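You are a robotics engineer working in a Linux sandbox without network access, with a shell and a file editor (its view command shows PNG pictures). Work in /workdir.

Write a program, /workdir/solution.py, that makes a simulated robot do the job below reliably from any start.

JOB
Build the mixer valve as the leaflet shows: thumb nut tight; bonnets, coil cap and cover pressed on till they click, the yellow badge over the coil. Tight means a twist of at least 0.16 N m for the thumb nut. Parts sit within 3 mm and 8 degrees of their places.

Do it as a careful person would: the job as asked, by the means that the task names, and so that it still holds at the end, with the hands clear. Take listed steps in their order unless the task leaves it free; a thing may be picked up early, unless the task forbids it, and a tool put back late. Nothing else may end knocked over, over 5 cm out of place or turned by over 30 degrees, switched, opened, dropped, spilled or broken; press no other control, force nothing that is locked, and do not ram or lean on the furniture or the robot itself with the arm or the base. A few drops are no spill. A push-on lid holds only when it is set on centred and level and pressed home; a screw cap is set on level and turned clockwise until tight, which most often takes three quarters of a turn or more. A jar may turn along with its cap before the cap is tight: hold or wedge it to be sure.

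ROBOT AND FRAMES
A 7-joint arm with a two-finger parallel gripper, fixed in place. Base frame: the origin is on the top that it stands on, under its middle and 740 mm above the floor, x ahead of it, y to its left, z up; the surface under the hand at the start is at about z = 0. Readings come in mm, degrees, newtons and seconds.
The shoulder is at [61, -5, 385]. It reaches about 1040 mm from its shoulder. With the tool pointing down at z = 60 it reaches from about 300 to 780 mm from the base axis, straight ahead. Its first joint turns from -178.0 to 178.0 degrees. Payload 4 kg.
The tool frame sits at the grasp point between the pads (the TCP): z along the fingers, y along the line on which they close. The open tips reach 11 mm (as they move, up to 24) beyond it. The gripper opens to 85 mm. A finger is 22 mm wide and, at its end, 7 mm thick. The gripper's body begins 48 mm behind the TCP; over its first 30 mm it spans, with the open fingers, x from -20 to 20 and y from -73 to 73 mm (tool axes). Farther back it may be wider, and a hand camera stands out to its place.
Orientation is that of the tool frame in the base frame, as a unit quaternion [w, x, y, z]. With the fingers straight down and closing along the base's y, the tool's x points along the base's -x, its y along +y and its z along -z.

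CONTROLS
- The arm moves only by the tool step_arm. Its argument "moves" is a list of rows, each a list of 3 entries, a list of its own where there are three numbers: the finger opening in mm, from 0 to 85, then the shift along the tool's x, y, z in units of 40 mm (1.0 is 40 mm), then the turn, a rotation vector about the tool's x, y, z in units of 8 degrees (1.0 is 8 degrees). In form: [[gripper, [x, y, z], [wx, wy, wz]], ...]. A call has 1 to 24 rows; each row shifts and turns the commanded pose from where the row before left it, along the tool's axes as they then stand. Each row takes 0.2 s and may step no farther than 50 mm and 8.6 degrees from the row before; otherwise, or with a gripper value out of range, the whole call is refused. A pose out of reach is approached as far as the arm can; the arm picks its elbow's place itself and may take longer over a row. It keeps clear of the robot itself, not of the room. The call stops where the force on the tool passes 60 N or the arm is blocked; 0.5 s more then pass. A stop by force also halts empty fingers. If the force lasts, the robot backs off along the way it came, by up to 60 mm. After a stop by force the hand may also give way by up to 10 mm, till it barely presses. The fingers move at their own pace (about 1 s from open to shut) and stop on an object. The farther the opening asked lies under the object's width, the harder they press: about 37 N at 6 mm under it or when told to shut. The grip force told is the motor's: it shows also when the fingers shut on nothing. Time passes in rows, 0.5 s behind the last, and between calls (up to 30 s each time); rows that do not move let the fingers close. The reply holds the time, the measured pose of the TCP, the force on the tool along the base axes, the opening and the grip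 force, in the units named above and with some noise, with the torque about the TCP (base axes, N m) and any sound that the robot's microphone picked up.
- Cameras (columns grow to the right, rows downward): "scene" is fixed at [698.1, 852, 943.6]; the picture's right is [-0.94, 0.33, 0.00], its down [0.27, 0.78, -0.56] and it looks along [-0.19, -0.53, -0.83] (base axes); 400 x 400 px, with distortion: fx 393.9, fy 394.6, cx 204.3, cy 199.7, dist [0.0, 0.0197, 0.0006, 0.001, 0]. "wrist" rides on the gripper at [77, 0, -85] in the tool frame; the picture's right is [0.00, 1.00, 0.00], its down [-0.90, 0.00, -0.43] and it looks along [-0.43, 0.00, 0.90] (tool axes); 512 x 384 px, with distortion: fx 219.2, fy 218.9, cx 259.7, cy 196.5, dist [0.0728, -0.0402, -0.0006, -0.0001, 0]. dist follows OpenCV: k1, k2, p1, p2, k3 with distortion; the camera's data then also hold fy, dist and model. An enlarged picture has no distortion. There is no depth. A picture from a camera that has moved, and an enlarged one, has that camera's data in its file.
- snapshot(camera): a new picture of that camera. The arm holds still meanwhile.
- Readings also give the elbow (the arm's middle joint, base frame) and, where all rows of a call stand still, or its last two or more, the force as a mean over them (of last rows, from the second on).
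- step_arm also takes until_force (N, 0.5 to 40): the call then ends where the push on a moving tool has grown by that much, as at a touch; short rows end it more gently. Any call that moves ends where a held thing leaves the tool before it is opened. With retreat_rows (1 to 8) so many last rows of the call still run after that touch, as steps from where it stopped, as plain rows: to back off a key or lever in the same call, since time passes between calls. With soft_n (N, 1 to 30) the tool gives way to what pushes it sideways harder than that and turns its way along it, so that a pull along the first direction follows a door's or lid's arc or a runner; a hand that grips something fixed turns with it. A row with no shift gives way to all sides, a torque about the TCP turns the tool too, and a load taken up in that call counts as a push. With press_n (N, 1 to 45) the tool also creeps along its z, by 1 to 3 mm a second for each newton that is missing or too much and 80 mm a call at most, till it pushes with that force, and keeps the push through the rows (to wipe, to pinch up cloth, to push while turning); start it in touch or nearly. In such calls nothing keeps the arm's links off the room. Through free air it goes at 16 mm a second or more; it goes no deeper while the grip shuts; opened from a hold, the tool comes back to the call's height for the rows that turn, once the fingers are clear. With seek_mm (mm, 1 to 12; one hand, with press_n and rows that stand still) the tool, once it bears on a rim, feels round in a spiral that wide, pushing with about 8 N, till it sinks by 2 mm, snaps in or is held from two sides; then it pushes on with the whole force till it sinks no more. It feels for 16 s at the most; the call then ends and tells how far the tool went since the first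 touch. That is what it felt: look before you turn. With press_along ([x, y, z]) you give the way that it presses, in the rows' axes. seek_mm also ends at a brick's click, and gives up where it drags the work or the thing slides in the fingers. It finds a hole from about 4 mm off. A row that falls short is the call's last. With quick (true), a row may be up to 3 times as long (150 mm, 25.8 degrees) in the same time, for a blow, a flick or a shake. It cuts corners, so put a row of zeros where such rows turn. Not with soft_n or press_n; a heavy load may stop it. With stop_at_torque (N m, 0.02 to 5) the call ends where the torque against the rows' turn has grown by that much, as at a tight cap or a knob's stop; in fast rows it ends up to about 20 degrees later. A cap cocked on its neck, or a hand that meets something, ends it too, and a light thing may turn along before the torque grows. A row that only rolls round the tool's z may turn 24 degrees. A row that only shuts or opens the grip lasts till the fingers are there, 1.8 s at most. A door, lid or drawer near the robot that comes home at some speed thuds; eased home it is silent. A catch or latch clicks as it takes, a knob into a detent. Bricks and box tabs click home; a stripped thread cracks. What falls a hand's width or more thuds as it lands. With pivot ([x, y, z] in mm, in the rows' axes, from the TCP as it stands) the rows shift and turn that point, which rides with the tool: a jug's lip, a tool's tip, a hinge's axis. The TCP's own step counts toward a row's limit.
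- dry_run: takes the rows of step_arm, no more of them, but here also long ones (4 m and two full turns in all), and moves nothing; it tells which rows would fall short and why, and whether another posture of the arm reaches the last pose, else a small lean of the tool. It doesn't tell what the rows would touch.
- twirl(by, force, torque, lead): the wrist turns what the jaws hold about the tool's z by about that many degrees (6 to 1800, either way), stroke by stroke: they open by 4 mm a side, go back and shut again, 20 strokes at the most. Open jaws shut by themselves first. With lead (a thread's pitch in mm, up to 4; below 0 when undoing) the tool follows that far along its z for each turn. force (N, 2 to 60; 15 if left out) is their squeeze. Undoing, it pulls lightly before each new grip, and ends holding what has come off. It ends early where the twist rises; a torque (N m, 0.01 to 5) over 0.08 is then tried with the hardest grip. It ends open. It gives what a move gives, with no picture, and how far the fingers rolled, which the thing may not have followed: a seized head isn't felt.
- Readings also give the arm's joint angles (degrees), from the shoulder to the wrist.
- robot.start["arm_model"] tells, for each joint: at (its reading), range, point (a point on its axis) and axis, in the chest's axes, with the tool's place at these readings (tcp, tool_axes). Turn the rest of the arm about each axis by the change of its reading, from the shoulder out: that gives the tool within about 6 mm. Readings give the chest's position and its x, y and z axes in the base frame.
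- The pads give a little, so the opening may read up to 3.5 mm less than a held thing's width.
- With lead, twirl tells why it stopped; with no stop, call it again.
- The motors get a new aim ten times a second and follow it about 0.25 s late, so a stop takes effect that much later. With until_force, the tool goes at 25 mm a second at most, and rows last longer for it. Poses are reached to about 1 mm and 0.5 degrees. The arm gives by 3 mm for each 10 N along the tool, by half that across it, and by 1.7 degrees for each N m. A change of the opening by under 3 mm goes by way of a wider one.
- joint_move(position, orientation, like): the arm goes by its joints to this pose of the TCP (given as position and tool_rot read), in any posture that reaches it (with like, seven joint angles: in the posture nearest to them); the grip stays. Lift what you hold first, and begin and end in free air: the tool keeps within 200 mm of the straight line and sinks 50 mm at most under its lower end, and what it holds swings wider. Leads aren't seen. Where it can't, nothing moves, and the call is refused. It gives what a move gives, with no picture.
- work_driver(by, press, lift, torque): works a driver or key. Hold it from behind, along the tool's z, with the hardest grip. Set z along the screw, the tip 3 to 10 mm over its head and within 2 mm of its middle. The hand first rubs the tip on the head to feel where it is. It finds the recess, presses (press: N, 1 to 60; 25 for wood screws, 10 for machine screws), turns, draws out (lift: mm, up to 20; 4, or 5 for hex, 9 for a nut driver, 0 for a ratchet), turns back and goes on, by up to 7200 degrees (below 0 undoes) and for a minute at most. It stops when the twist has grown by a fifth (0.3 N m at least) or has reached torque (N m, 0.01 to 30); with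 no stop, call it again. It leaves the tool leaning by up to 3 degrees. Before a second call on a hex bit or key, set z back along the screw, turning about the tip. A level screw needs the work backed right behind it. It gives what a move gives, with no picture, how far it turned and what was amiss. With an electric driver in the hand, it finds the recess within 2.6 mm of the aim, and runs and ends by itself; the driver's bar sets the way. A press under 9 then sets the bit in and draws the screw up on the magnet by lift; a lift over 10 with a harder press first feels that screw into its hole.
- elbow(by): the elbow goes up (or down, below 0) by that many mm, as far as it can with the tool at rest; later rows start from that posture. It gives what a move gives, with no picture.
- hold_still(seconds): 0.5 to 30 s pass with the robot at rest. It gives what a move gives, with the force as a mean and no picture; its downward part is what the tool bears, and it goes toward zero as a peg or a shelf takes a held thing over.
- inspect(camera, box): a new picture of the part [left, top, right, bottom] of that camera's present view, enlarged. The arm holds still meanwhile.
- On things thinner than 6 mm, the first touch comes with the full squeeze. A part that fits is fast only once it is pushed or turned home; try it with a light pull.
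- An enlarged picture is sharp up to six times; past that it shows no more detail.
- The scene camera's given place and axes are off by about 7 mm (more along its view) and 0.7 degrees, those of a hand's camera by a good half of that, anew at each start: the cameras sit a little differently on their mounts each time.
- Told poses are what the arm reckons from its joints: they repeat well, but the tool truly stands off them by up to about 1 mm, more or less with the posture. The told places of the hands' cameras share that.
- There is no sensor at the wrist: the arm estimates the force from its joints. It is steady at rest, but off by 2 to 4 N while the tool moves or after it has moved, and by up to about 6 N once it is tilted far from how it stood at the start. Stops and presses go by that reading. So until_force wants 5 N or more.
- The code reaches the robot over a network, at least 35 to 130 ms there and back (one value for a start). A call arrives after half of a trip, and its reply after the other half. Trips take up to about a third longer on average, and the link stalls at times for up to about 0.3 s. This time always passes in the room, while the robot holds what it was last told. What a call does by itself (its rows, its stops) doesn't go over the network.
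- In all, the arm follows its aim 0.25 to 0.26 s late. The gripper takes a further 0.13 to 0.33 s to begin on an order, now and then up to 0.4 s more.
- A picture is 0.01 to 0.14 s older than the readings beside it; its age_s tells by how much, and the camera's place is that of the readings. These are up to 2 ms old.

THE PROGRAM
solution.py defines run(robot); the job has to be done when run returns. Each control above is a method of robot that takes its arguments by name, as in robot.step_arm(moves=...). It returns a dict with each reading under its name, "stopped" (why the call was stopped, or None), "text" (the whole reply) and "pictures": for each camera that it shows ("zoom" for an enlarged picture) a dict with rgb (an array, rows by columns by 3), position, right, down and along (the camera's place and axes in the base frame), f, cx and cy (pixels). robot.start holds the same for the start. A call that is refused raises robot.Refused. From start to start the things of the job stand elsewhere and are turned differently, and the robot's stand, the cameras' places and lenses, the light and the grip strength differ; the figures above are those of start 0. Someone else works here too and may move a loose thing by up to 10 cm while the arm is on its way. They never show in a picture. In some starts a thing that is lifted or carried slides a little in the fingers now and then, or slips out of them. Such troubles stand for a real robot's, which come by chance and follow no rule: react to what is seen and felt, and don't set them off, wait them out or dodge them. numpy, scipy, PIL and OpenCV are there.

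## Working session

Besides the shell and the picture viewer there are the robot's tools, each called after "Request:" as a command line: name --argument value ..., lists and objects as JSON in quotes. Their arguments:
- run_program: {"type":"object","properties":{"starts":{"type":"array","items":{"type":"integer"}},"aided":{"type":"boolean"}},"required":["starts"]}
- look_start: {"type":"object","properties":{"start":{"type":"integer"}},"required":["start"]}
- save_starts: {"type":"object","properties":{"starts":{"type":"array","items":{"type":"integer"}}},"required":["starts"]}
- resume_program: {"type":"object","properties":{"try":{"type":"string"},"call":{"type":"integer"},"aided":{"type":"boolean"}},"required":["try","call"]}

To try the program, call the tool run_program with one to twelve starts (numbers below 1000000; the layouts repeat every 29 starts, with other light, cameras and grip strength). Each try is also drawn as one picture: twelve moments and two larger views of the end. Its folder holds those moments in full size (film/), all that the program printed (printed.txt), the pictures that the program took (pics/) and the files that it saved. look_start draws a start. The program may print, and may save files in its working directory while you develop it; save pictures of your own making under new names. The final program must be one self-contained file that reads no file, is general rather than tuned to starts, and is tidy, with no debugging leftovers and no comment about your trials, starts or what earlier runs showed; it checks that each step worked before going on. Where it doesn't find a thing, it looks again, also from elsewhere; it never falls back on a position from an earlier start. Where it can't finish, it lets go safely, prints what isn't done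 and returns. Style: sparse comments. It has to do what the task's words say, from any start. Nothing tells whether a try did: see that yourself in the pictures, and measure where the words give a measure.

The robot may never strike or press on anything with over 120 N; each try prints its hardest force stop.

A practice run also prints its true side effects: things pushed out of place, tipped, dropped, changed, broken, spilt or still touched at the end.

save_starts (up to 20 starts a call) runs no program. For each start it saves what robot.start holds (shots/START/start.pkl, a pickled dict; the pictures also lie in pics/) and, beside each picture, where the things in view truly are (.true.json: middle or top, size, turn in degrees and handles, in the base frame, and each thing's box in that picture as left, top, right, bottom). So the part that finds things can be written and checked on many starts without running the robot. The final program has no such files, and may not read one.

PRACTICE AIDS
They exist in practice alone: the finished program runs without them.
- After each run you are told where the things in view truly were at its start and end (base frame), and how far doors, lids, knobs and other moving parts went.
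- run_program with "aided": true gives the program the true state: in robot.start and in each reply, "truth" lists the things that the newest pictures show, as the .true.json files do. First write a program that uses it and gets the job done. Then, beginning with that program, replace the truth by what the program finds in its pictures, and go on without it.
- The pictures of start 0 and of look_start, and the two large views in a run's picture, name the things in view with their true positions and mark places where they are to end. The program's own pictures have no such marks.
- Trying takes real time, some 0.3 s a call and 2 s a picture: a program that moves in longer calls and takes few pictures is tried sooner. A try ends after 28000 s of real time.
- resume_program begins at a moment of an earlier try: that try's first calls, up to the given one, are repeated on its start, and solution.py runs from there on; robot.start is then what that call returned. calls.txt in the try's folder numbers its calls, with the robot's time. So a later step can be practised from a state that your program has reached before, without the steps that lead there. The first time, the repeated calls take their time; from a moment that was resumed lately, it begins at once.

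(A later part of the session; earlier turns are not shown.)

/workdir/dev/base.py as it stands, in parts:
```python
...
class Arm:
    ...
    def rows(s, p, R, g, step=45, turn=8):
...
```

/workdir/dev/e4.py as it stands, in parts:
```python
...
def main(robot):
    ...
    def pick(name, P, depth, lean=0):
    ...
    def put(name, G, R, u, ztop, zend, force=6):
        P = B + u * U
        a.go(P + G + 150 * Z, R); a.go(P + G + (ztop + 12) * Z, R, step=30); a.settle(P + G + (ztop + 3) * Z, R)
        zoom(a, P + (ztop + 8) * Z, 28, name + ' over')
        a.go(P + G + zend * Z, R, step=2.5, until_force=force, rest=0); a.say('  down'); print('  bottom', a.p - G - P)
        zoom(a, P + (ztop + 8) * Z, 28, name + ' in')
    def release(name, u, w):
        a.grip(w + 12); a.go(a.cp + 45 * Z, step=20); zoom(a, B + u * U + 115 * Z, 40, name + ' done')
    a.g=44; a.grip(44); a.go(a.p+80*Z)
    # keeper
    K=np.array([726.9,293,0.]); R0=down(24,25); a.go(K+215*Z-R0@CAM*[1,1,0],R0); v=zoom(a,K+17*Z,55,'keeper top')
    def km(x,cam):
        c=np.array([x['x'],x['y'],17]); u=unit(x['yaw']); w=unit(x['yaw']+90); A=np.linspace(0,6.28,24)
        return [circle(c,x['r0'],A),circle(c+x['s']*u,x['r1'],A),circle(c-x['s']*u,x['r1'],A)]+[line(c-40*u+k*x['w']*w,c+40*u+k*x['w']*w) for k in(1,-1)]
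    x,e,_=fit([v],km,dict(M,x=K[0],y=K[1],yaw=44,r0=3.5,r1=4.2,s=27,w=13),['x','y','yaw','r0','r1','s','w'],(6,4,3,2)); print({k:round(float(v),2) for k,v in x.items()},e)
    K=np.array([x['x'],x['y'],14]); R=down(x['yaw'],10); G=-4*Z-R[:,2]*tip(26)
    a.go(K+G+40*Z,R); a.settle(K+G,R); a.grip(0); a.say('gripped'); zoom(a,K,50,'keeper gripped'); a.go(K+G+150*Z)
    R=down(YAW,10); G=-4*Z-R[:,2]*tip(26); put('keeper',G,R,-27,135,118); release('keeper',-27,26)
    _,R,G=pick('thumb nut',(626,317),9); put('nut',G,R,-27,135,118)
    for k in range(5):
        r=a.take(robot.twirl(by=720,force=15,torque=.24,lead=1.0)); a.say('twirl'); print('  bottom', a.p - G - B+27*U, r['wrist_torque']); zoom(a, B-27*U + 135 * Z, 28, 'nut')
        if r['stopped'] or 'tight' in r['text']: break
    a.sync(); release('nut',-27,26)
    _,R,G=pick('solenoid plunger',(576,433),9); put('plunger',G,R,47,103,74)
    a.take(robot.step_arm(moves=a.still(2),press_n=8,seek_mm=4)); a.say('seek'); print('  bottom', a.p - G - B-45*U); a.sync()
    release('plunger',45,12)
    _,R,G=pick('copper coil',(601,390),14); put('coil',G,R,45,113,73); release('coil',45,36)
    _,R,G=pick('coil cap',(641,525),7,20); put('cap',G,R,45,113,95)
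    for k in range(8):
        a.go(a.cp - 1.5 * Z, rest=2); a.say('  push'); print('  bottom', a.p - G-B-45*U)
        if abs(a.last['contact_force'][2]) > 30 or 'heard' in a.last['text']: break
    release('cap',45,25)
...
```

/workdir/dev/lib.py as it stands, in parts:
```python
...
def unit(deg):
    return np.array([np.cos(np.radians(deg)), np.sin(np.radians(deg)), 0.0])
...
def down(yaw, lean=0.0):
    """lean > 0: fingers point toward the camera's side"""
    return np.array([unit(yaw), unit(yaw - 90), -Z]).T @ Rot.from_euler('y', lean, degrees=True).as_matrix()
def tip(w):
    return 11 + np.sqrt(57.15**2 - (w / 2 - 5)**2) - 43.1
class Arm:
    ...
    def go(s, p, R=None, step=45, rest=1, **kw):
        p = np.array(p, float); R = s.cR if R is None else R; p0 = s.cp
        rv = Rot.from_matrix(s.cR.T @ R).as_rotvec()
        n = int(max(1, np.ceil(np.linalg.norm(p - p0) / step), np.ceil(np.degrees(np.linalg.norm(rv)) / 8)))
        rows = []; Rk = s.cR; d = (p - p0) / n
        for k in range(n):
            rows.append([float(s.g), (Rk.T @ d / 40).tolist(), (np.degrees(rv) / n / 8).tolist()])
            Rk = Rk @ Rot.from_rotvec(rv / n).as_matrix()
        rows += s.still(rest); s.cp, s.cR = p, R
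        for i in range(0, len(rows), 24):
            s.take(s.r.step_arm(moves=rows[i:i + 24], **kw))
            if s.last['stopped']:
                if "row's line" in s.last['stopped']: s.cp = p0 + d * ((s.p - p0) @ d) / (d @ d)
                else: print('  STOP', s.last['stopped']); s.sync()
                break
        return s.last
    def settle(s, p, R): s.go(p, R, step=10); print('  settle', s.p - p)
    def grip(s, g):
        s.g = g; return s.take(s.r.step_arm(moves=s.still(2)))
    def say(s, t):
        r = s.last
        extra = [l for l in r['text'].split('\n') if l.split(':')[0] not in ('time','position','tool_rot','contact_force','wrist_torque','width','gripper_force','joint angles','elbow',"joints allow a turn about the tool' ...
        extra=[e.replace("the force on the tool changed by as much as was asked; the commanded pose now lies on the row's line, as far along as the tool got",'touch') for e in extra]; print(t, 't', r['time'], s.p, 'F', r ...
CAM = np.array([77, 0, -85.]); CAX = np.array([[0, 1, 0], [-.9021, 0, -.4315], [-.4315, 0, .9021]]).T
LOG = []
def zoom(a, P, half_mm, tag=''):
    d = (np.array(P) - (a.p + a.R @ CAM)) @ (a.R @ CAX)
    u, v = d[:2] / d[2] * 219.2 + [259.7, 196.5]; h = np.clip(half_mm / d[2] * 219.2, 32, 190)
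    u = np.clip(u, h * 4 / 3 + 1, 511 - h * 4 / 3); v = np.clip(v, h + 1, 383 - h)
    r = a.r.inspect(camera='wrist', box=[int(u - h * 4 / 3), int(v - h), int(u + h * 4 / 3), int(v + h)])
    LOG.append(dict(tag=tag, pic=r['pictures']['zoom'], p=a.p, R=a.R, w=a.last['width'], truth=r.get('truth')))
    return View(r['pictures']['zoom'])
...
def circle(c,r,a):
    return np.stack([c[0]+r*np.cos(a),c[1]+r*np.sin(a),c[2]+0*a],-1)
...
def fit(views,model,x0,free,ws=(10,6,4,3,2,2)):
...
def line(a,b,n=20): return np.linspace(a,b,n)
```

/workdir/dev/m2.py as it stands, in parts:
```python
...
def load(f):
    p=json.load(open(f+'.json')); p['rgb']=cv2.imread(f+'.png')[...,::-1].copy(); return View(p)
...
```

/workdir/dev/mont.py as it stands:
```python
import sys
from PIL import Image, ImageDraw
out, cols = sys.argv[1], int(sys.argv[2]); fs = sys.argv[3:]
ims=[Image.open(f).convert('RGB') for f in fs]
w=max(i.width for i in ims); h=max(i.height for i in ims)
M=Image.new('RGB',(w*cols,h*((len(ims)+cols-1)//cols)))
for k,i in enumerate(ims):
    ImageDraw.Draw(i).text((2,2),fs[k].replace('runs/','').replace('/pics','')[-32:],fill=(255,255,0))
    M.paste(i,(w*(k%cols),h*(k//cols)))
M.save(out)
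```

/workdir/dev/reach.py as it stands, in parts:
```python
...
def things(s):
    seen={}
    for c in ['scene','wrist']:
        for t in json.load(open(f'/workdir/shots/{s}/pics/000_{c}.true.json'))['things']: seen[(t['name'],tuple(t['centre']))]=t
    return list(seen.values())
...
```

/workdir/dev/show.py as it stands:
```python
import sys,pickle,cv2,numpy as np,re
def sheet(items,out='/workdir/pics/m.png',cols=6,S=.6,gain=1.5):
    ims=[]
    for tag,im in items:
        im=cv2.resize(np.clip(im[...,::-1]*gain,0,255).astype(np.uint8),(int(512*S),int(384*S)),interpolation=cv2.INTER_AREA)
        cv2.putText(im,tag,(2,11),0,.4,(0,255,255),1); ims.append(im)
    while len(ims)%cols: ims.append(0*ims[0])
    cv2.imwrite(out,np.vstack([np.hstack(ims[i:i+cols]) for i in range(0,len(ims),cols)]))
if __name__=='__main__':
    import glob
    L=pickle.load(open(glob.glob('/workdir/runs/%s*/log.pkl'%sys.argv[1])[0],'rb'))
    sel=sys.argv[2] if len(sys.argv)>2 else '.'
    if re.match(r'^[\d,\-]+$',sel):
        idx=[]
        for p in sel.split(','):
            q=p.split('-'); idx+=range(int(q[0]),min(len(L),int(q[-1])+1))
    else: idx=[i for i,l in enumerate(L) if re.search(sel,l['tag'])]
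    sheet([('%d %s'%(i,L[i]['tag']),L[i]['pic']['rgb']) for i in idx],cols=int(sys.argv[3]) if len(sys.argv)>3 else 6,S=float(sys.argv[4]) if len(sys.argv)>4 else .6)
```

```bash
cd /workdir; cat runs/009_start1/printed.txt | head -c 3500; python3 dev/show.py 009 . 7 .55
```

```text
{'m0': -2.42, 'm1': 2.39, 'm2': 1.64, 'm3': -0.06, 'm4': -0.11, 'm5': -0.26, 'x': 727.28, 'y': 292.92, 'yaw': 44.61, 'r0': 3.59, 'r1': 4.33, 's': 27.11, 'w': 12.99} 0.0675993910763325
  settle [ 0.74 -0.03  0.18]
gripped t 277.6 [724.9 289.9  34.3] F [0.7, -1.0, 1.2] w 26.0 43.4 []
  settle [-0.05  0.2  -0.02]
  down t 286.0 [556.9 181.2 140.8] F [0.0, -0.7, 2.8] w 26.0 43.9 ['stopped in row 8: touch']
  bottom [  0.05   0.7  120.68]
thumb nut [626. 317.   0.] [628.01 317.01  12.05  15.  ] 0.38
  settle [0.69 0.19 0.11]
  gripped t 297.6 [628.7 317.3  30.8] F [1.2, 1.5, 2.0] w 25.2 43.7 []
  settle [0.15 0.59 0.21]
  down t 304.9 [560.1 184.9 160.3] F [0.4, 1.5, 3.0] w 25.2 43.5 ['stopped in row 5: touch']
  bottom [  0.25   1.39 129.81]
twirl t 355.0 [558.9 184.  158.1] F [0.5, -0.3, 1.4] w 38.0 0.0 ['fingers rolled: 720.0', 'strokes: 5']
  bottom [ -0.95   0.49 127.61] [0.09, -0.1, 0.24]
twirl t 414.9 [558.5 183.9 156.4] F [0.4, 0.6, 1.5] w 38.4 0.0 ['fingers rolled: 720.0', 'strokes: 5']
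  bottom [ -1.35   0.39 125.91] [-0.24, -0.21, 0.12]
twirl t 475.0 [558.4 183.9 153.5] F [-1.2, 1.0, 1.5] w 38.4 0.1 ['fingers rolled: 720.0', 'strokes: 5']
  bottom [ -1.45   0.39 123.01] [-0.26, -0.07, -0.04]
twirl t 488.2 [558.6 183.9 153.4] F [1.4, 1.1, 2.7] w 38.4 0.0 ['fingers rolled: 11.0', 'strokes: 2', 'stopped: the twist at the wrist rose to the torque asked for']
  bottom [ -1.25   0.39 122.91] [-0.15, 0.07, -0.1]
solenoid plunger [576. 433.   0.] [577.12 433.6    5.22  38.  ] 0.06
  STOP stopped in row 4: the force on the tool passed its limit at 70 N (the readings are from after the stop); the commanded pose is now the measured one
  settle [  -1.12 -171.3    41.96]
  gripped t 500.5 [575.8 261.8  95.6] F [-0.7, 0.1, 2.8] w 0.0 35.1 ['stops so far: 1, the hardest at 70 N']
  STOP stopped in row 3: the force on the tool passed its limit at 72 N (the readings are from after the stop); the commanded pose is now the measured one
  settle [-32.49  28.67 -67.44]
  down t 508.7 [579.6 264.6  92.6] F [-2.0, -1.3, 8.3] w 0.0 0.0 ['stops so far: 2, the hardest at 72 N']
  bottom [-32.49  28.67  38.56]
seek t 525.9 [579.7 264.7  92.6] F [-2.8, -1.5, 8.1] w 0.0 0.0 ['out of reach, approached as far as the arm can: row 1, 2 (row 1: joint 7 at its end (1 is at the shoulder); short by 0.0 mm and 0.0 degrees)', 'the tool went since the first touch: [0.1, 0.0, 0.0]', 'stops so far: 2, the hardest at 72 N']
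  bottom [-30.97  30.18  38.56]
copper coil [601. 390.   0.] [601.54 388.73  18.51  27.  ] 0.05
  STOP stopped in row 3: the force on the tool passed its limit at 73 N (the readings are from after the stop); the commanded pose is now the measured one
  settle [  -7.04 -126.93   64.75]
  gripped t 536.6 [585.4 243.4 103.4] F [-30.2, -24.2, 19.7] w 14.8 43.6 ['stops so far: 3, the hardest at 73 N']
  settle [-25.27   8.88 -49.15]
  down t 545.4 [585.4 243.4 103.4] F [-30.2, -24.0, 19.8] w 14.8 43.4 ['stops so far: 3, the hardest at 73 N']
  bottom [-25.27   8.88  66.85]
coil cap [641. 525.   0.] [641.  525.   12.5  15. ] 0.0
  STOP stopped in row 2: the force on the tool passed its limit at 70 N (the readings are from after the stop); the commanded pose is now the measured one
  settle [ -8.87 -14.17  -5.57]
  gripped t 566.4 [626.6 505.3  26.9] F [-1.0, 1.7, 5.7] w 0.0 35.4 ['stops so far: 4, the hardest at 73 N']
  settle [ 20.85 -12.47   2.03]
  down t 575.3 [625.4 215.2 127.9] F [1.2, 1.3, 3.1] w 0.0 34.9 ['stops so far: 4, the hardest at 73 N']
  bo
```

View /workdir/pics/m.png

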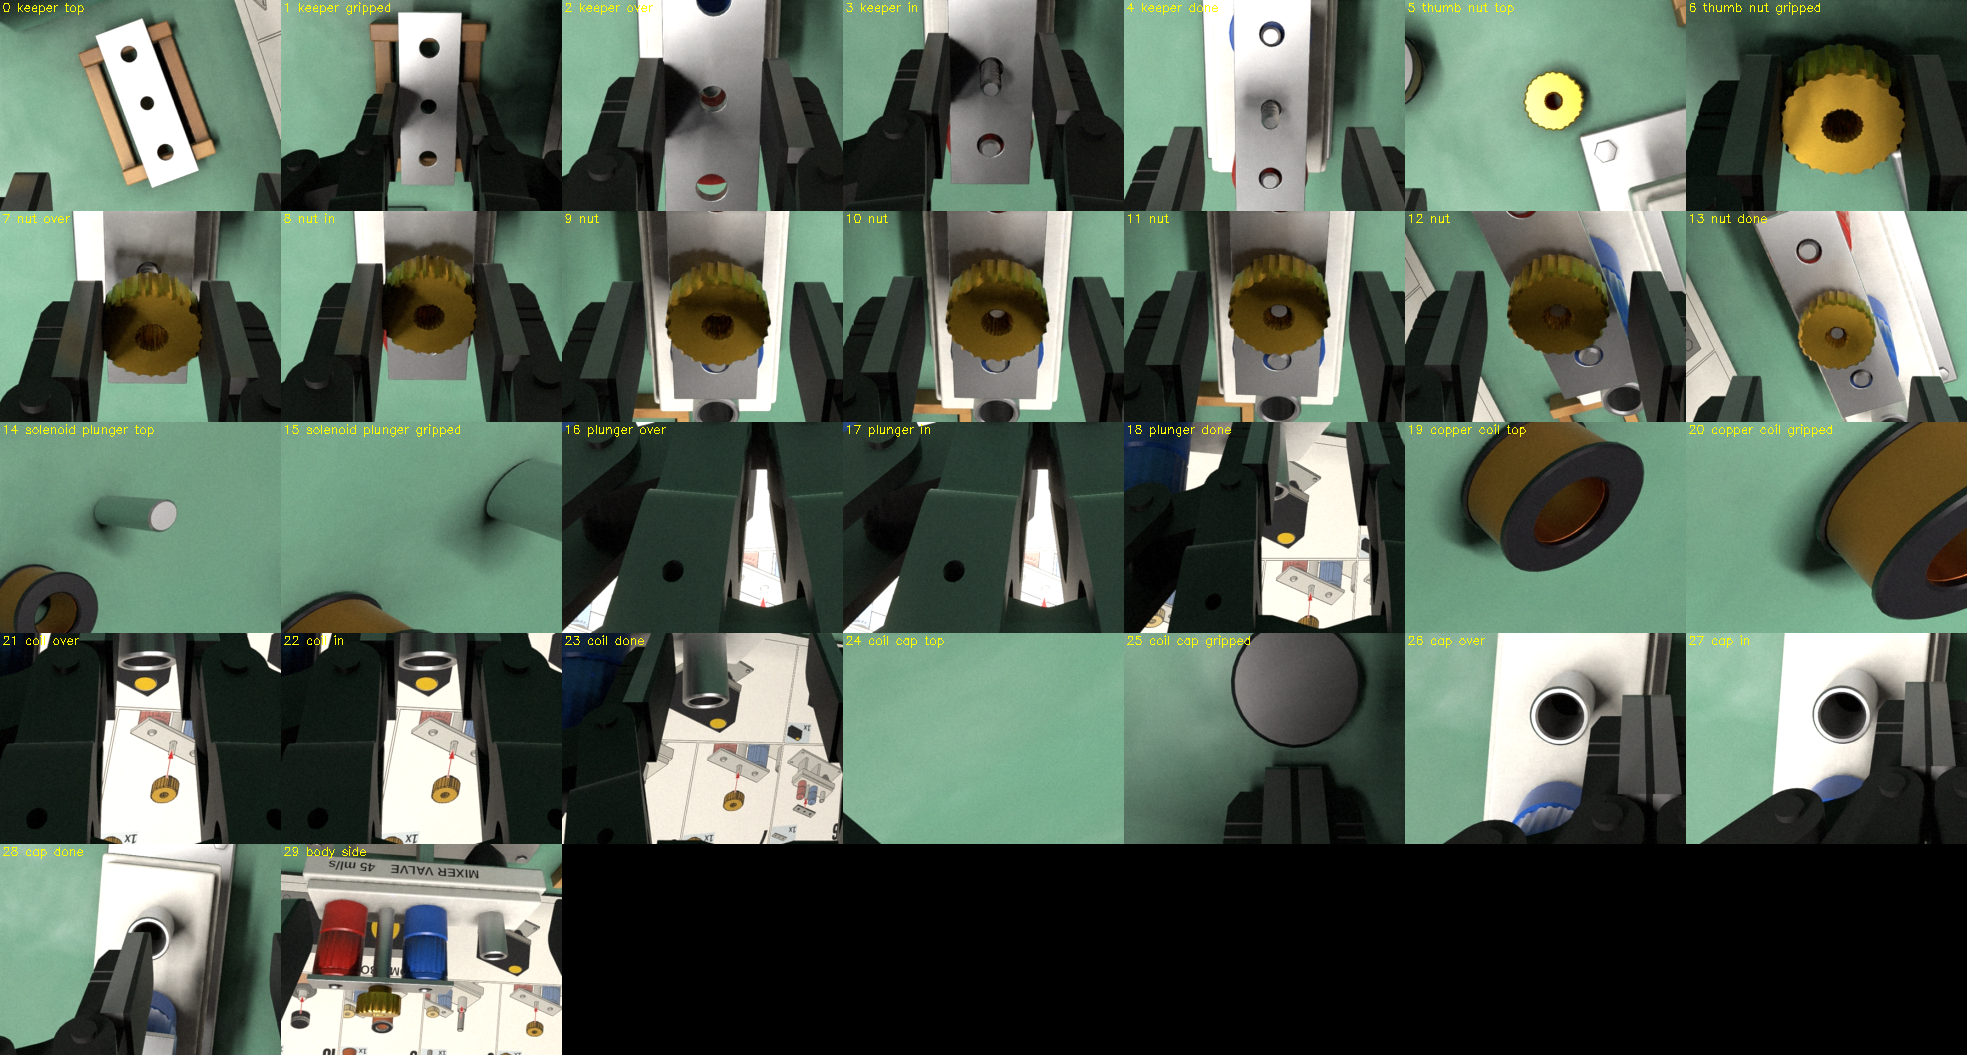

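```bash
cd /workdir && grep -n -A5 twirl runs/009_start1/calls.txt | tail -8; python3 - <<'EOF'
s=open('dev/lib.py').read()
s=s.replace("""                break
        return s.last""","""                break
            if 'out of reach' in s.last['text']: raise RuntimeError(s.last['text'])
        return s.last
    def unwind(s):
        j = s.last['joint angles'][6]; print('j7', j)
        if abs(j) > 60: s.go(s.cp, s.cR @ Rot.from_euler('z', j * .8, degrees=True).as_matrix()); print('j7', s.last['joint angles'][6])""")
open('dev/lib.py','w').write(s)
s=open('dev/e4.py').read()
a=s.index("    a.g=44; a.grip(44)"); b=s.index("    _,R,G=pick('solenoid plunger'")
s=s[:a]+"    a.g=38; a.go(a.cp+60*Z); a.unwind()\n"+s[b:]
s+='''
    C=np.array([808.9,407,0]); R0=down(28,30); a.go(C+330*Z-R0@CAM*[1,1,0]-unit(28)*20,R0); v=zoom(a,C+81*Z,95,'cover top')
    def cm(x,cam):
        c=np.array([x['x'],x['y'],81]); u=unit(x['yaw']); w=unit(x['yaw']+90)
        return [circle(c+x['s']*u,x['r'],np.linspace(0,6.28,30))]+[line(c-70*u+k*x['w']*w,c+70*u+k*x['w']*w) for k in(1,-1)]+[line(c+k*x['l']*u-22*w,c+k*x['l']*u+22*w) for k in(1,-1)]
    x,e,_=fit([v],cm,dict(M,x=C[0],y=C[1],yaw=43,r=20,s=47,w=29,l=78),['x','y','yaw','r','s','w','l'],(8,6,4,3,2)); print({k:round(float(v),2) for k,v in x.items()},e)
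    C=np.array([x['x'],x['y'],0]); R=down(x['yaw'],30); G=(81-22)*Z-R[:,2]*tip(58)
    a.go(C+G+60*Z,R); a.go(C+G,R,step=5,until_force=6); a.say('at cover'); a.grip(0); a.say('gripped'); zoom(a,C+81*Z,100,'cover gripped'); a.go(C+G+160*Z); a.say('lifted'); zoom(a,C+241*Z,100,'cover lifted')
    R=down(YAW,30); G=(81-22)*Z-R[:,2]*tip(58); put('cover',G,R,-1.8,77,60)
    for k in range(10):
        a.go(a.cp - 2 * Z, rest=2); a.say('  push'); print('  bottom', a.p - G-B+1.8*U)
        if abs(a.last['contact_force'][2]) > 35 or 'heard' in a.last['text']: break
    a.grip(85); a.go(a.cp+80*Z)
    a.go([480,300,230],down(90)); a.go([460,320,130],down(135,-30))
    zoom(a,B+100*Z,80,'body side'); a.go([480,300,230],down(90))
'''
open('dev/e5.py','w').write(s)
EOF
cat dev/lib.py dev/e5.py > solution.py
```

```text
279:279 475.0 s twirl
280-280 475.2 s inspect
281:281 488.2 s twirl
282-282 488.4 s inspect
283-283 489.4 s step_arm
284-284 490.9 s step_arm
285-285 491.0 s inspect
286-286 492.5 s step_arm
```

Request:
resume_program --try "009_start1" --call 281

```text
start 1: the program ran to its end; ended at 624 s after 93 calls; force stops 0; side effects: none; picture: runs/010_start1/film.png
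truly, at the start (base frame, mm): ceramic sleeve middle [475.0, 247.0, 16.0], turned -108.0 degrees; flow piston middle [389.0, 238.0, 11.0], turned -140.0 degrees; piston spring middle [376.0, 79.0, 10.0], turned -157.0 degrees; ceramic sleeve middle [480.0, 118.0, 16.0], turned -119.0 degrees; flow piston middle [351.0, 129.0, 11.0], turned -139.0 degrees; piston spring middle [428.0, 48.0, 10.0], turned -111.0 degrees; keeper strip middle [726.0, 293.0, 16.0], turned -136.0 degrees; solenoid plunger middle [576.0, 433.0, 19.0], turned -154.0 degrees; copper coil middle [601.0, 390.0, 14.0], turned -113.0 degrees; blue bonnet middle [398.0, 138.0, 16.0], turned -149.0 degrees; red bonnet middle [395.0, -68.0, 16.0], turned -124.0 degrees; thumb nut middle [626.0, 317.0, 8.0], turned -135.0 degrees; coil cap middle [641.0, 525.0, 8.0], turned -104.0 degrees; valve cover middle [808.0, 407.0, 41.0], turned -137.0 degrees; leaflet middle [753.0, 103.0, 133.0], turned -137.0 degrees
truly, at the end (base frame, mm): valve cover middle [576.0, 202.0, 107.0], turned -135.0 degrees; keeper rest middle [726.0, 293.0, 7.0], turned -136.0 degrees; leaflet middle [753.0, 103.0, 133.0], turned -137.0 degrees
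 [0.88 0.35 0.55]
  gripped t 530.0 [603.1 390.1  37.4] F [2.3, 0.1, 0.3] w 35.6 43.8 []
  settle [0.23 0.08 0.05]
  down t 539.9 [611.1 234.8 111.1] F [-1.7, 1.3, 6.2] w 35.6 44.4 []
  bottom [ 0.43  0.28 74.55]
coil cap [641. 525.   0.] [642.36 525.12  12.12  15.  ] 0.3
  settle [0.87 0.51 1.83]
  gripped t 553.8 [636.8 520.   32.8] F [1.1, 0.8, 3.0] w 24.4 43.8 []
  settle [ 0.15  0.03 -0.27]
  down t 562.3 [605.3 229.4 136.4] F [0.0, 1.4, 2.0] w 24.4 43.6 ['stopped in row 8: touch']
  bottom [  0.55   0.83 105.33]
  push t 563.7 [605.2 229.1 136.3] F [-0.8, 2.8, 5.3] w 24.4 43.7 []
  bottom [  0.45   0.53 105.23]
  push t 564.9 [605.3 229.2 136.3] F [-1.5, 1.8, 6.9] w 24.4 44.0 []
  bottom [  0.55   0.63 105.23]
  push t 566.1 [605.5 229.4 136.2] F [-2.3, 1.4, 8.6] w 24.4 43.6 []
  bottom [  0.75   0.83 105.13]
  push t 567.4 [604.5 229.5 134.9] F [-3.6, 1.6, 11.4] w 24.4 43.8 ['heard: snap']
  bottom [ -0.25   0.93 103.83]
{'m0': -2.42, 'm1': 2.39, 'm2': 1.64, 'm3': -0.06, 'm4': -0.11, 'm5': -0.26, 'x': 809.3, 'y': 406.06, 'yaw': 43.18, 'r': 20.09, 's': 47.31, 'w': 28.85, 'l': 77.3} 0.053172381339156694
at cover t 588.8 [802.2 400.   77.2] F [1.5, 1.0, 4.2] w 85.2 0.1 []
gripped t 590.6 [802.1 399.9  77.7] F [0.8, 1.5, 2.7] w 58.0 43.0 []
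lifted t 593.2 [801.2 399.6 236. ] F [0.4, 2.0, 2.0] w 58.0 42.7 []
  settle [ 0.34  0.44 -0.92]
  down t 601.0 [570.  194.8 144. ] F [-2.1, 1.1, 1.1] w 58.0 43.0 ['heard: snap', 'stopped in row 6: touch']
  bottom [-0.66  0.44 67.88]
  push t 602.4 [570.1 194.8 144. ] F [-3.6, -1.1, 1.9] w 58.0 42.7 []
  bottom [-0.56  0.44 67.88]
  push t 603.6 [570.1 194.7 144. ] F [-5.2, 0.2, 9.8] w 58.0 43.2 []
  bottom [-0.56  0.34 67.88]
  push t 604.8 [570.1 194.8 143.9] F [-5.4, -1.4, 9.9] w 58.0 43.1 []
  bottom [-0.56  0.44 67.78]
  push t 606.0 [570.1 194.8 143.8] F [-8.7, -4.0, 13.1] w 58.0 43.0 []
  bottom [-0.56  0.44 67.68]
  push t 607.2 [570.2 194.8 143.6] F [-9.6, -2.2, 20.0] w 58.0 43.1 []
  bottom [-0.46  0.44 67.48]
  push t 608.5 [570.2 194.9 143.5] F [-10.0, -4.1, 19.8] w 58.0 42.6 []
  bottom [-0.46  0.54 67.38]
  push t 609.8 [570.2 194.9 143.1] F [-11.7, -3.3, 25.7] w 58.0 43.0 []
  bottom [-0.46  0.54 66.98]
  push t 611.0 [570.2 195.  142.9] F [-11.7, -4.9, 25.3] w 58.0 43.3 []
  bottom [-0.46  0.64 66.78]
  push t 612.3 [570.3 195.  142.8] F [-13.5, -4.4, 31.5] w 58.0 43.2 []
  bottom [-0.36  0.64 66.68]
  push t 613.5 [570.3 195.  142.7] F [-14.9, -4.9, 33.4] w 58.0 42.9 []
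  bottom [-0.36  0.64 66.58]
```

```bash
cd /workdir; cat runs/010_start1/printed.txt | head -c 2200; python3 dev/show.py 010 . 7 .55
```

```text
j7 -149.2
j7 -49.2
solenoid plunger [576. 433.   0.] [576.99 432.98   5.27  38.  ] 0.05
  settle [-1.89  0.12 -0.14]
  gripped t 503.5 [575.1 433.2  54.1] F [2.0, 0.1, 2.5] w 12.0 44.1 []
  settle [-0.79  0.17  0.26]
  down t 511.3 [611.7 236.3 156.7] F [-0.4, 1.9, 2.4] w 11.6 44.1 ['stopped in row 4: touch']
  bottom [ -0.39   0.37 102.66]
seek t 517.8 [609.  234.3 128.7] F [-0.5, 0.3, 3.8] w 11.6 43.6 ['the tool went since the first touch: [-2.9, -2.3, -28.0]', 'stopped in row 2: it sank and bears again, or is held from two sides; the commanded pose is now the measured one']
  bottom [-1.67 -0.22 74.66]
copper coil [601. 390.   0.] [602.22 389.75  17.75  27.  ] 0.44
  settle [0.88 0.35 0.55]
  gripped t 530.0 [603.1 390.1  37.4] F [2.3, 0.1, 0.3] w 35.6 43.8 []
  settle [0.23 0.08 0.05]
  down t 539.9 [611.1 234.8 111.1] F [-1.7, 1.3, 6.2] w 35.6 44.4 []
  bottom [ 0.43  0.28 74.55]
coil cap [641. 525.   0.] [642.36 525.12  12.12  15.  ] 0.3
  settle [0.87 0.51 1.83]
  gripped t 553.8 [636.8 520.   32.8] F [1.1, 0.8, 3.0] w 24.4 43.8 []
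  settle [ 0.15  0.03 -0.27]
  down t 562.3 [605.3 229.4 136.4] F [0.0, 1.4, 2.0] w 24.4 43.6 ['stopped in row 8: touch']
  bottom [  0.55   0.83 105.33]
  push t 563.7 [605.2 229.1 136.3] F [-0.8, 2.8, 5.3] w 24.4 43.7 []
  bottom [  0.45   0.53 105.23]
  push t 564.9 [605.3 229.2 136.3] F [-1.5, 1.8, 6.9] w 24.4 44.0 []
  bottom [  0.55   0.63 105.23]
  push t 566.1 [605.5 229.4 136.2] F [-2.3, 1.4, 8.6] w 24.4 43.6 []
  bottom [  0.75   0.83 105.13]
  push t 567.4 [604.5 229.5 134.9] F [-3.6, 1.6, 11.4] w 24.4 43.8 ['heard: snap']
  bottom [ -0.25   0.93 103.83]
{'m0': -2.42, 'm1': 2.39, 'm2': 1.64, 'm3': -0.06, 'm4': -0.11, 'm5': -0.26, 'x': 809.3, 'y': 406.06, 'yaw': 43.18, 'r': 20.09, 's': 47.31, 'w': 28.85, 'l': 77.3} 0.053172381339156694
at cover t 588.8 [802.2 400.   77.2] F [1.5, 1.0, 4.2] w 85.2 0.1 []
gripped t 590.6 [802.1 399.9  77.7] F [0.8, 1.5, 2.7] w 58.0 43.0 []
lifted t 593.2 [801.2 399.6 236. ] F [0.4, 2.0, 2.0] w 58.0 42.7 []
  settle [ 0.34  0.44 -0.92]
  down t 601.0 [570.  194.8 144. ] F [-2.1, 1.1, 1.1] w 58.0 43.0 ['heard: snap', 'stopped in row 6: touch']
  bottom [-0.66  0.44 67.88]
  push t 602.4 [
```

View /workdir/pics/m.png

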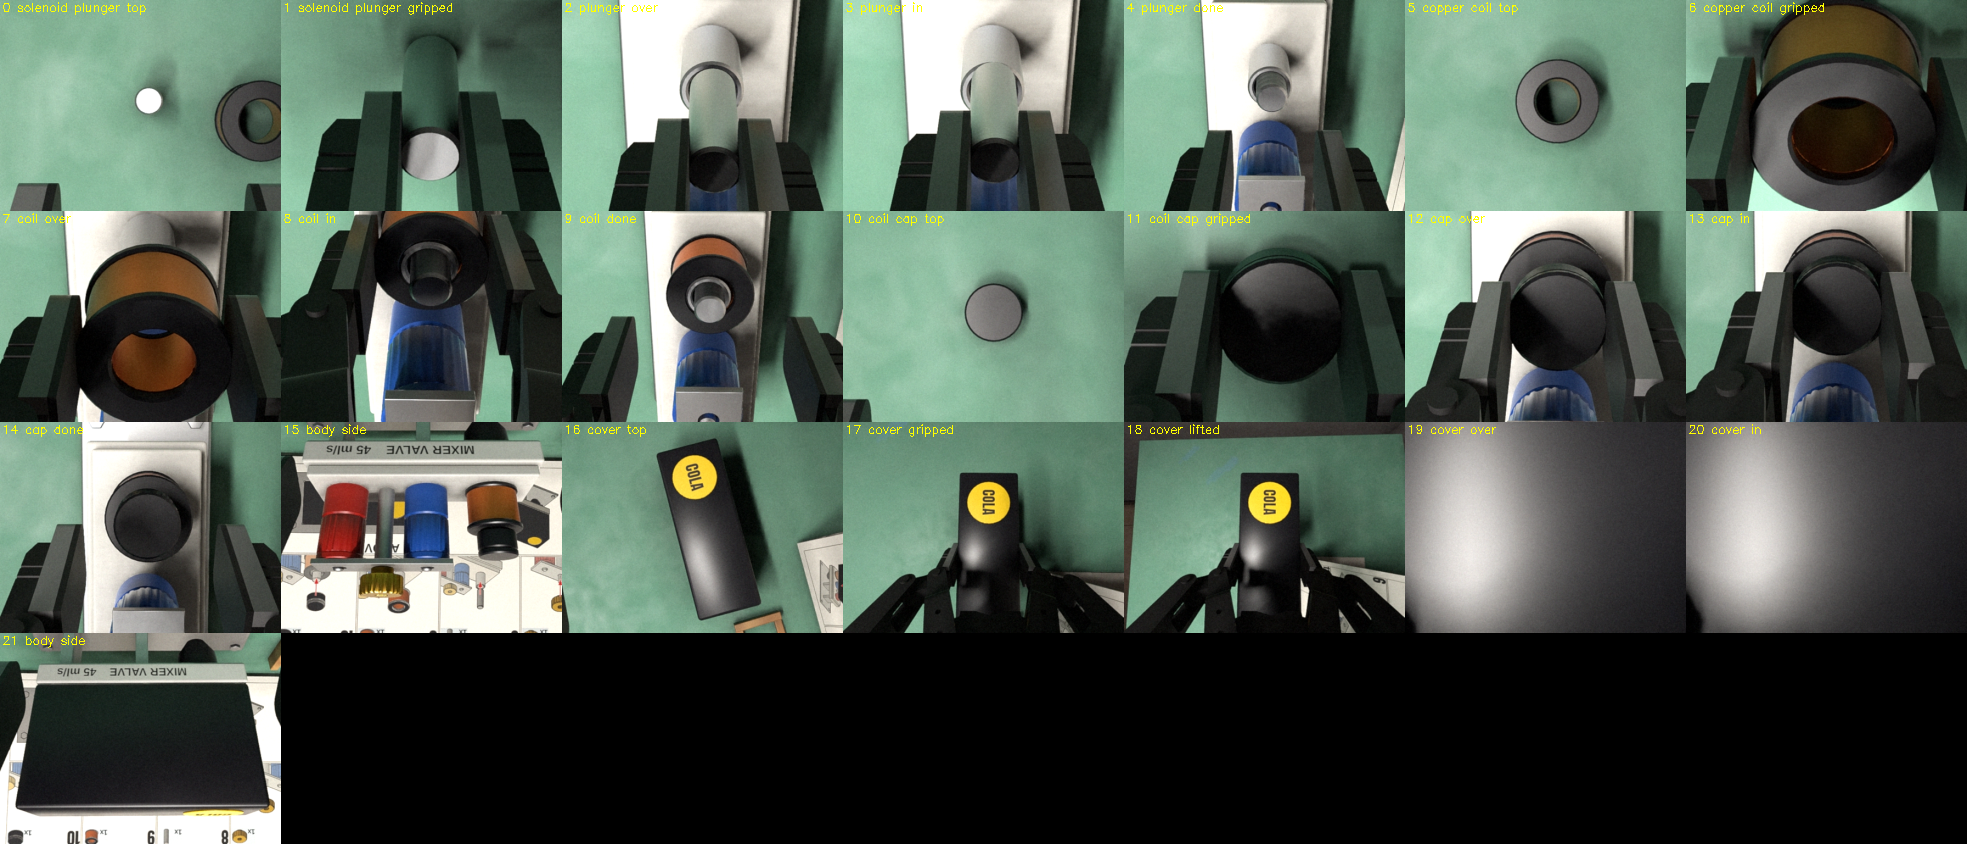

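```bash
cd /workdir
cat > dev/stat.py <<'EOF'
import sys; sys.path.insert(0,'dev')
from reach import *
for s in range(29):
    st=pickle.load(open(f'shots/{s}/start.pkl','rb')); p=st['pictures']['scene']; c=p['position']-p['along']*p['position'][2]/p['along'][2]
    T=things(s); Ps=np.array([t['centre'][:2] for t in T if t['name']!='leaflet'])
    az=np.degrees(np.arctan2(Ps[:,1],Ps[:,0]-60)); d=np.hypot(Ps[:,1],Ps[:,0]-60)
    o='%d aim az %d r %d | az %d..%d r %d..%d'%(s,np.degrees(np.arctan2(c[1],c[0]-60)),np.hypot(c[1],c[0]-60),az.min(),az.max(),d.min(),d.max())
    for t in T:
        if t['name']=='leaflet':
            n=unit(t['yaw']-90)[:2]; u=unit(t['yaw'])[:2]; q=Ps-t['centre'][:2]; o+=' leaflet gap %d'%((q@n-96.5)[abs(q@u)<240].min())
    print(o,'j7',st['joint angles'][6], 'tool',np.round(st['tool_rot'],2))
EOF
mv dev/stat.py dev/stats.py; python3 dev/stats.py
cat > dev/e6.py <<'EOF'
def run(robot):
    try: main(robot)
    finally: pickle.dump(LOG, open('log.pkl', 'wb'))
def main(robot):
    a = Arm(robot); a.go([*a.cp[:2],360]); a.unwind()
    p=robot.start['pictures']['scene']; c=p['position']-p['along']*p['position'][2]/p['along'][2]
    az0=np.degrees(np.arctan2(c[1],c[0]-60)); O=np.array([60,0,0.])
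    for r,side in ((290,-130),(290,130),(530,170),(530,-120),(770,-100),(770,170)):
        C=O+r*unit(az0)+side*unit(az0+90); az=np.degrees(np.arctan2(C[1],C[0]-60))
        R=down(az0,25.5 if r>400 else 15); a.go(C+450*Z-R@CAM,R,rest=2); print(a.p,a.last['joint angles'])
        zoom(a,C,200,'survey')
EOF
cat dev/lib.py dev/e6.py > solution.py
```

```text
0 aim az 29 r 492 | az -12..41 r 298..898 j7 -141.4 tool [0. 0. 1. 0.]
1 aim az 20 r 582 | az -11..42 r 318..851 leaflet gap 60 j7 138.4 tool [0. 0. 1. 0.]
2 aim az 13 r 729 | az -9..38 r 300..882 j7 142.1 tool [0. 0. 1. 0.]
3 aim az -30 r 637 | az -56..-8 r 308..873 leaflet gap 49 j7 -139.9 tool [ 0. -0.  1. -0.]
4 aim az 28 r 662 | az 6..40 r 240..913 j7 114.5 tool [ 0. -0.  1. -0.]
5 aim az 16 r 469 | az -8..42 r 296..880 leaflet gap 47 j7 144.1 tool [0. 0. 1. 0.]
6 aim az 17 r 633 | az -4..40 r 242..911 leaflet gap 163 j7 139.8 tool [0. 0. 1. 0.]
7 aim az 22 r 709 | az -15..40 r 316..869 j7 116.9 tool [ 0.  0.  1. -0.]
8 aim az 29 r 514 | az 7..46 r 276..814 leaflet gap 56 j7 132.0 tool [0. 0. 1. 0.]
9 aim az 15 r 577 | az -14..41 r 288..914 j7 117.2 tool [0. 0. 1. 0.]
10 aim az 36 r 801 | az -5..41 r 280..887 j7 102.5 tool [0. 0. 1. 0.]
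11 aim az -30 r 608 | az -66..-7 r 283..908 leaflet gap 59 j7 -118.2 tool [ 0.  0.  1. -0.]
12 aim az 17 r 524 | az -5..39 r 326..891 j7 156.1 tool [0. 0. 1. 0.]
13 aim az 24 r 669 | az -1..39 r 243..878 j7 136.4 tool [0. 0. 1. 0.]
14 aim az 23 r 628 | az -11..40 r 296..862 leaflet gap 67 j7 137.3 tool [0. 0. 1. 0.]
15 aim az 24 r 540 | az -4..38 r 213..867 leaflet gap 55 j7 150.0 tool [-0. -0.  1.  0.]
16 aim az 10 r 1037 | az -4..42 r 301..883 j7 115.9 tool [0. 0. 1. 0.]
17 aim az 12 r 487 | az -4..36 r 243..864 leaflet gap 45 j7 -141.1 tool [-0.  0.  1.  0.]
18 aim az -1 r 494 | az -29..40 r 161..816 j7 137.7 tool [ 0. -0.  1.  0.]
19 aim az 12 r 516 | az -3..40 r 288..914 leaflet gap 109 j7 -152.6 tool [0. 0. 1. 0.]
20 aim az 19 r 572 | az -16..41 r 269..910 leaflet gap 32 j7 139.3 tool [0. 0. 1. 0.]
21 aim az 9 r 765 | az -4..37 r 266..883 j7 137.5 tool [0. 0. 1. 0.]
22 aim az 34 r 708 | az -8..38 r 239..913 leaflet gap 107 j7 136.1 tool [0. 0. 1. 0.]
23 aim az 28 r 680 | az -2..38 r 247..872 leaflet gap 84 j7 -144.7 tool [0. 0. 1. 0.]
24 aim az 25 r 501 | az -8..38 r 234..876 j7 129.2 tool [0. 0. 1. 0.]
25 aim az 8 r 560 | az -8..39 r 303..887 leaflet gap 117 j7 -141.1 tool [0. 0. 1. 0.]
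26 aim az 18 r 672 | az -10..38 r 303..868 j7 -139.4 tool [0. 0. 1. 0.]
27 aim az 26 r 674 | az -5..39 r 309..830 leaflet gap 71 j7 -131.6 tool [ 0. -0.  1.  0.]
28 aim az 11 r 758 | az -8..40 r 294..911 j7 107.5 tool [0. 0. 1. 0.]
```

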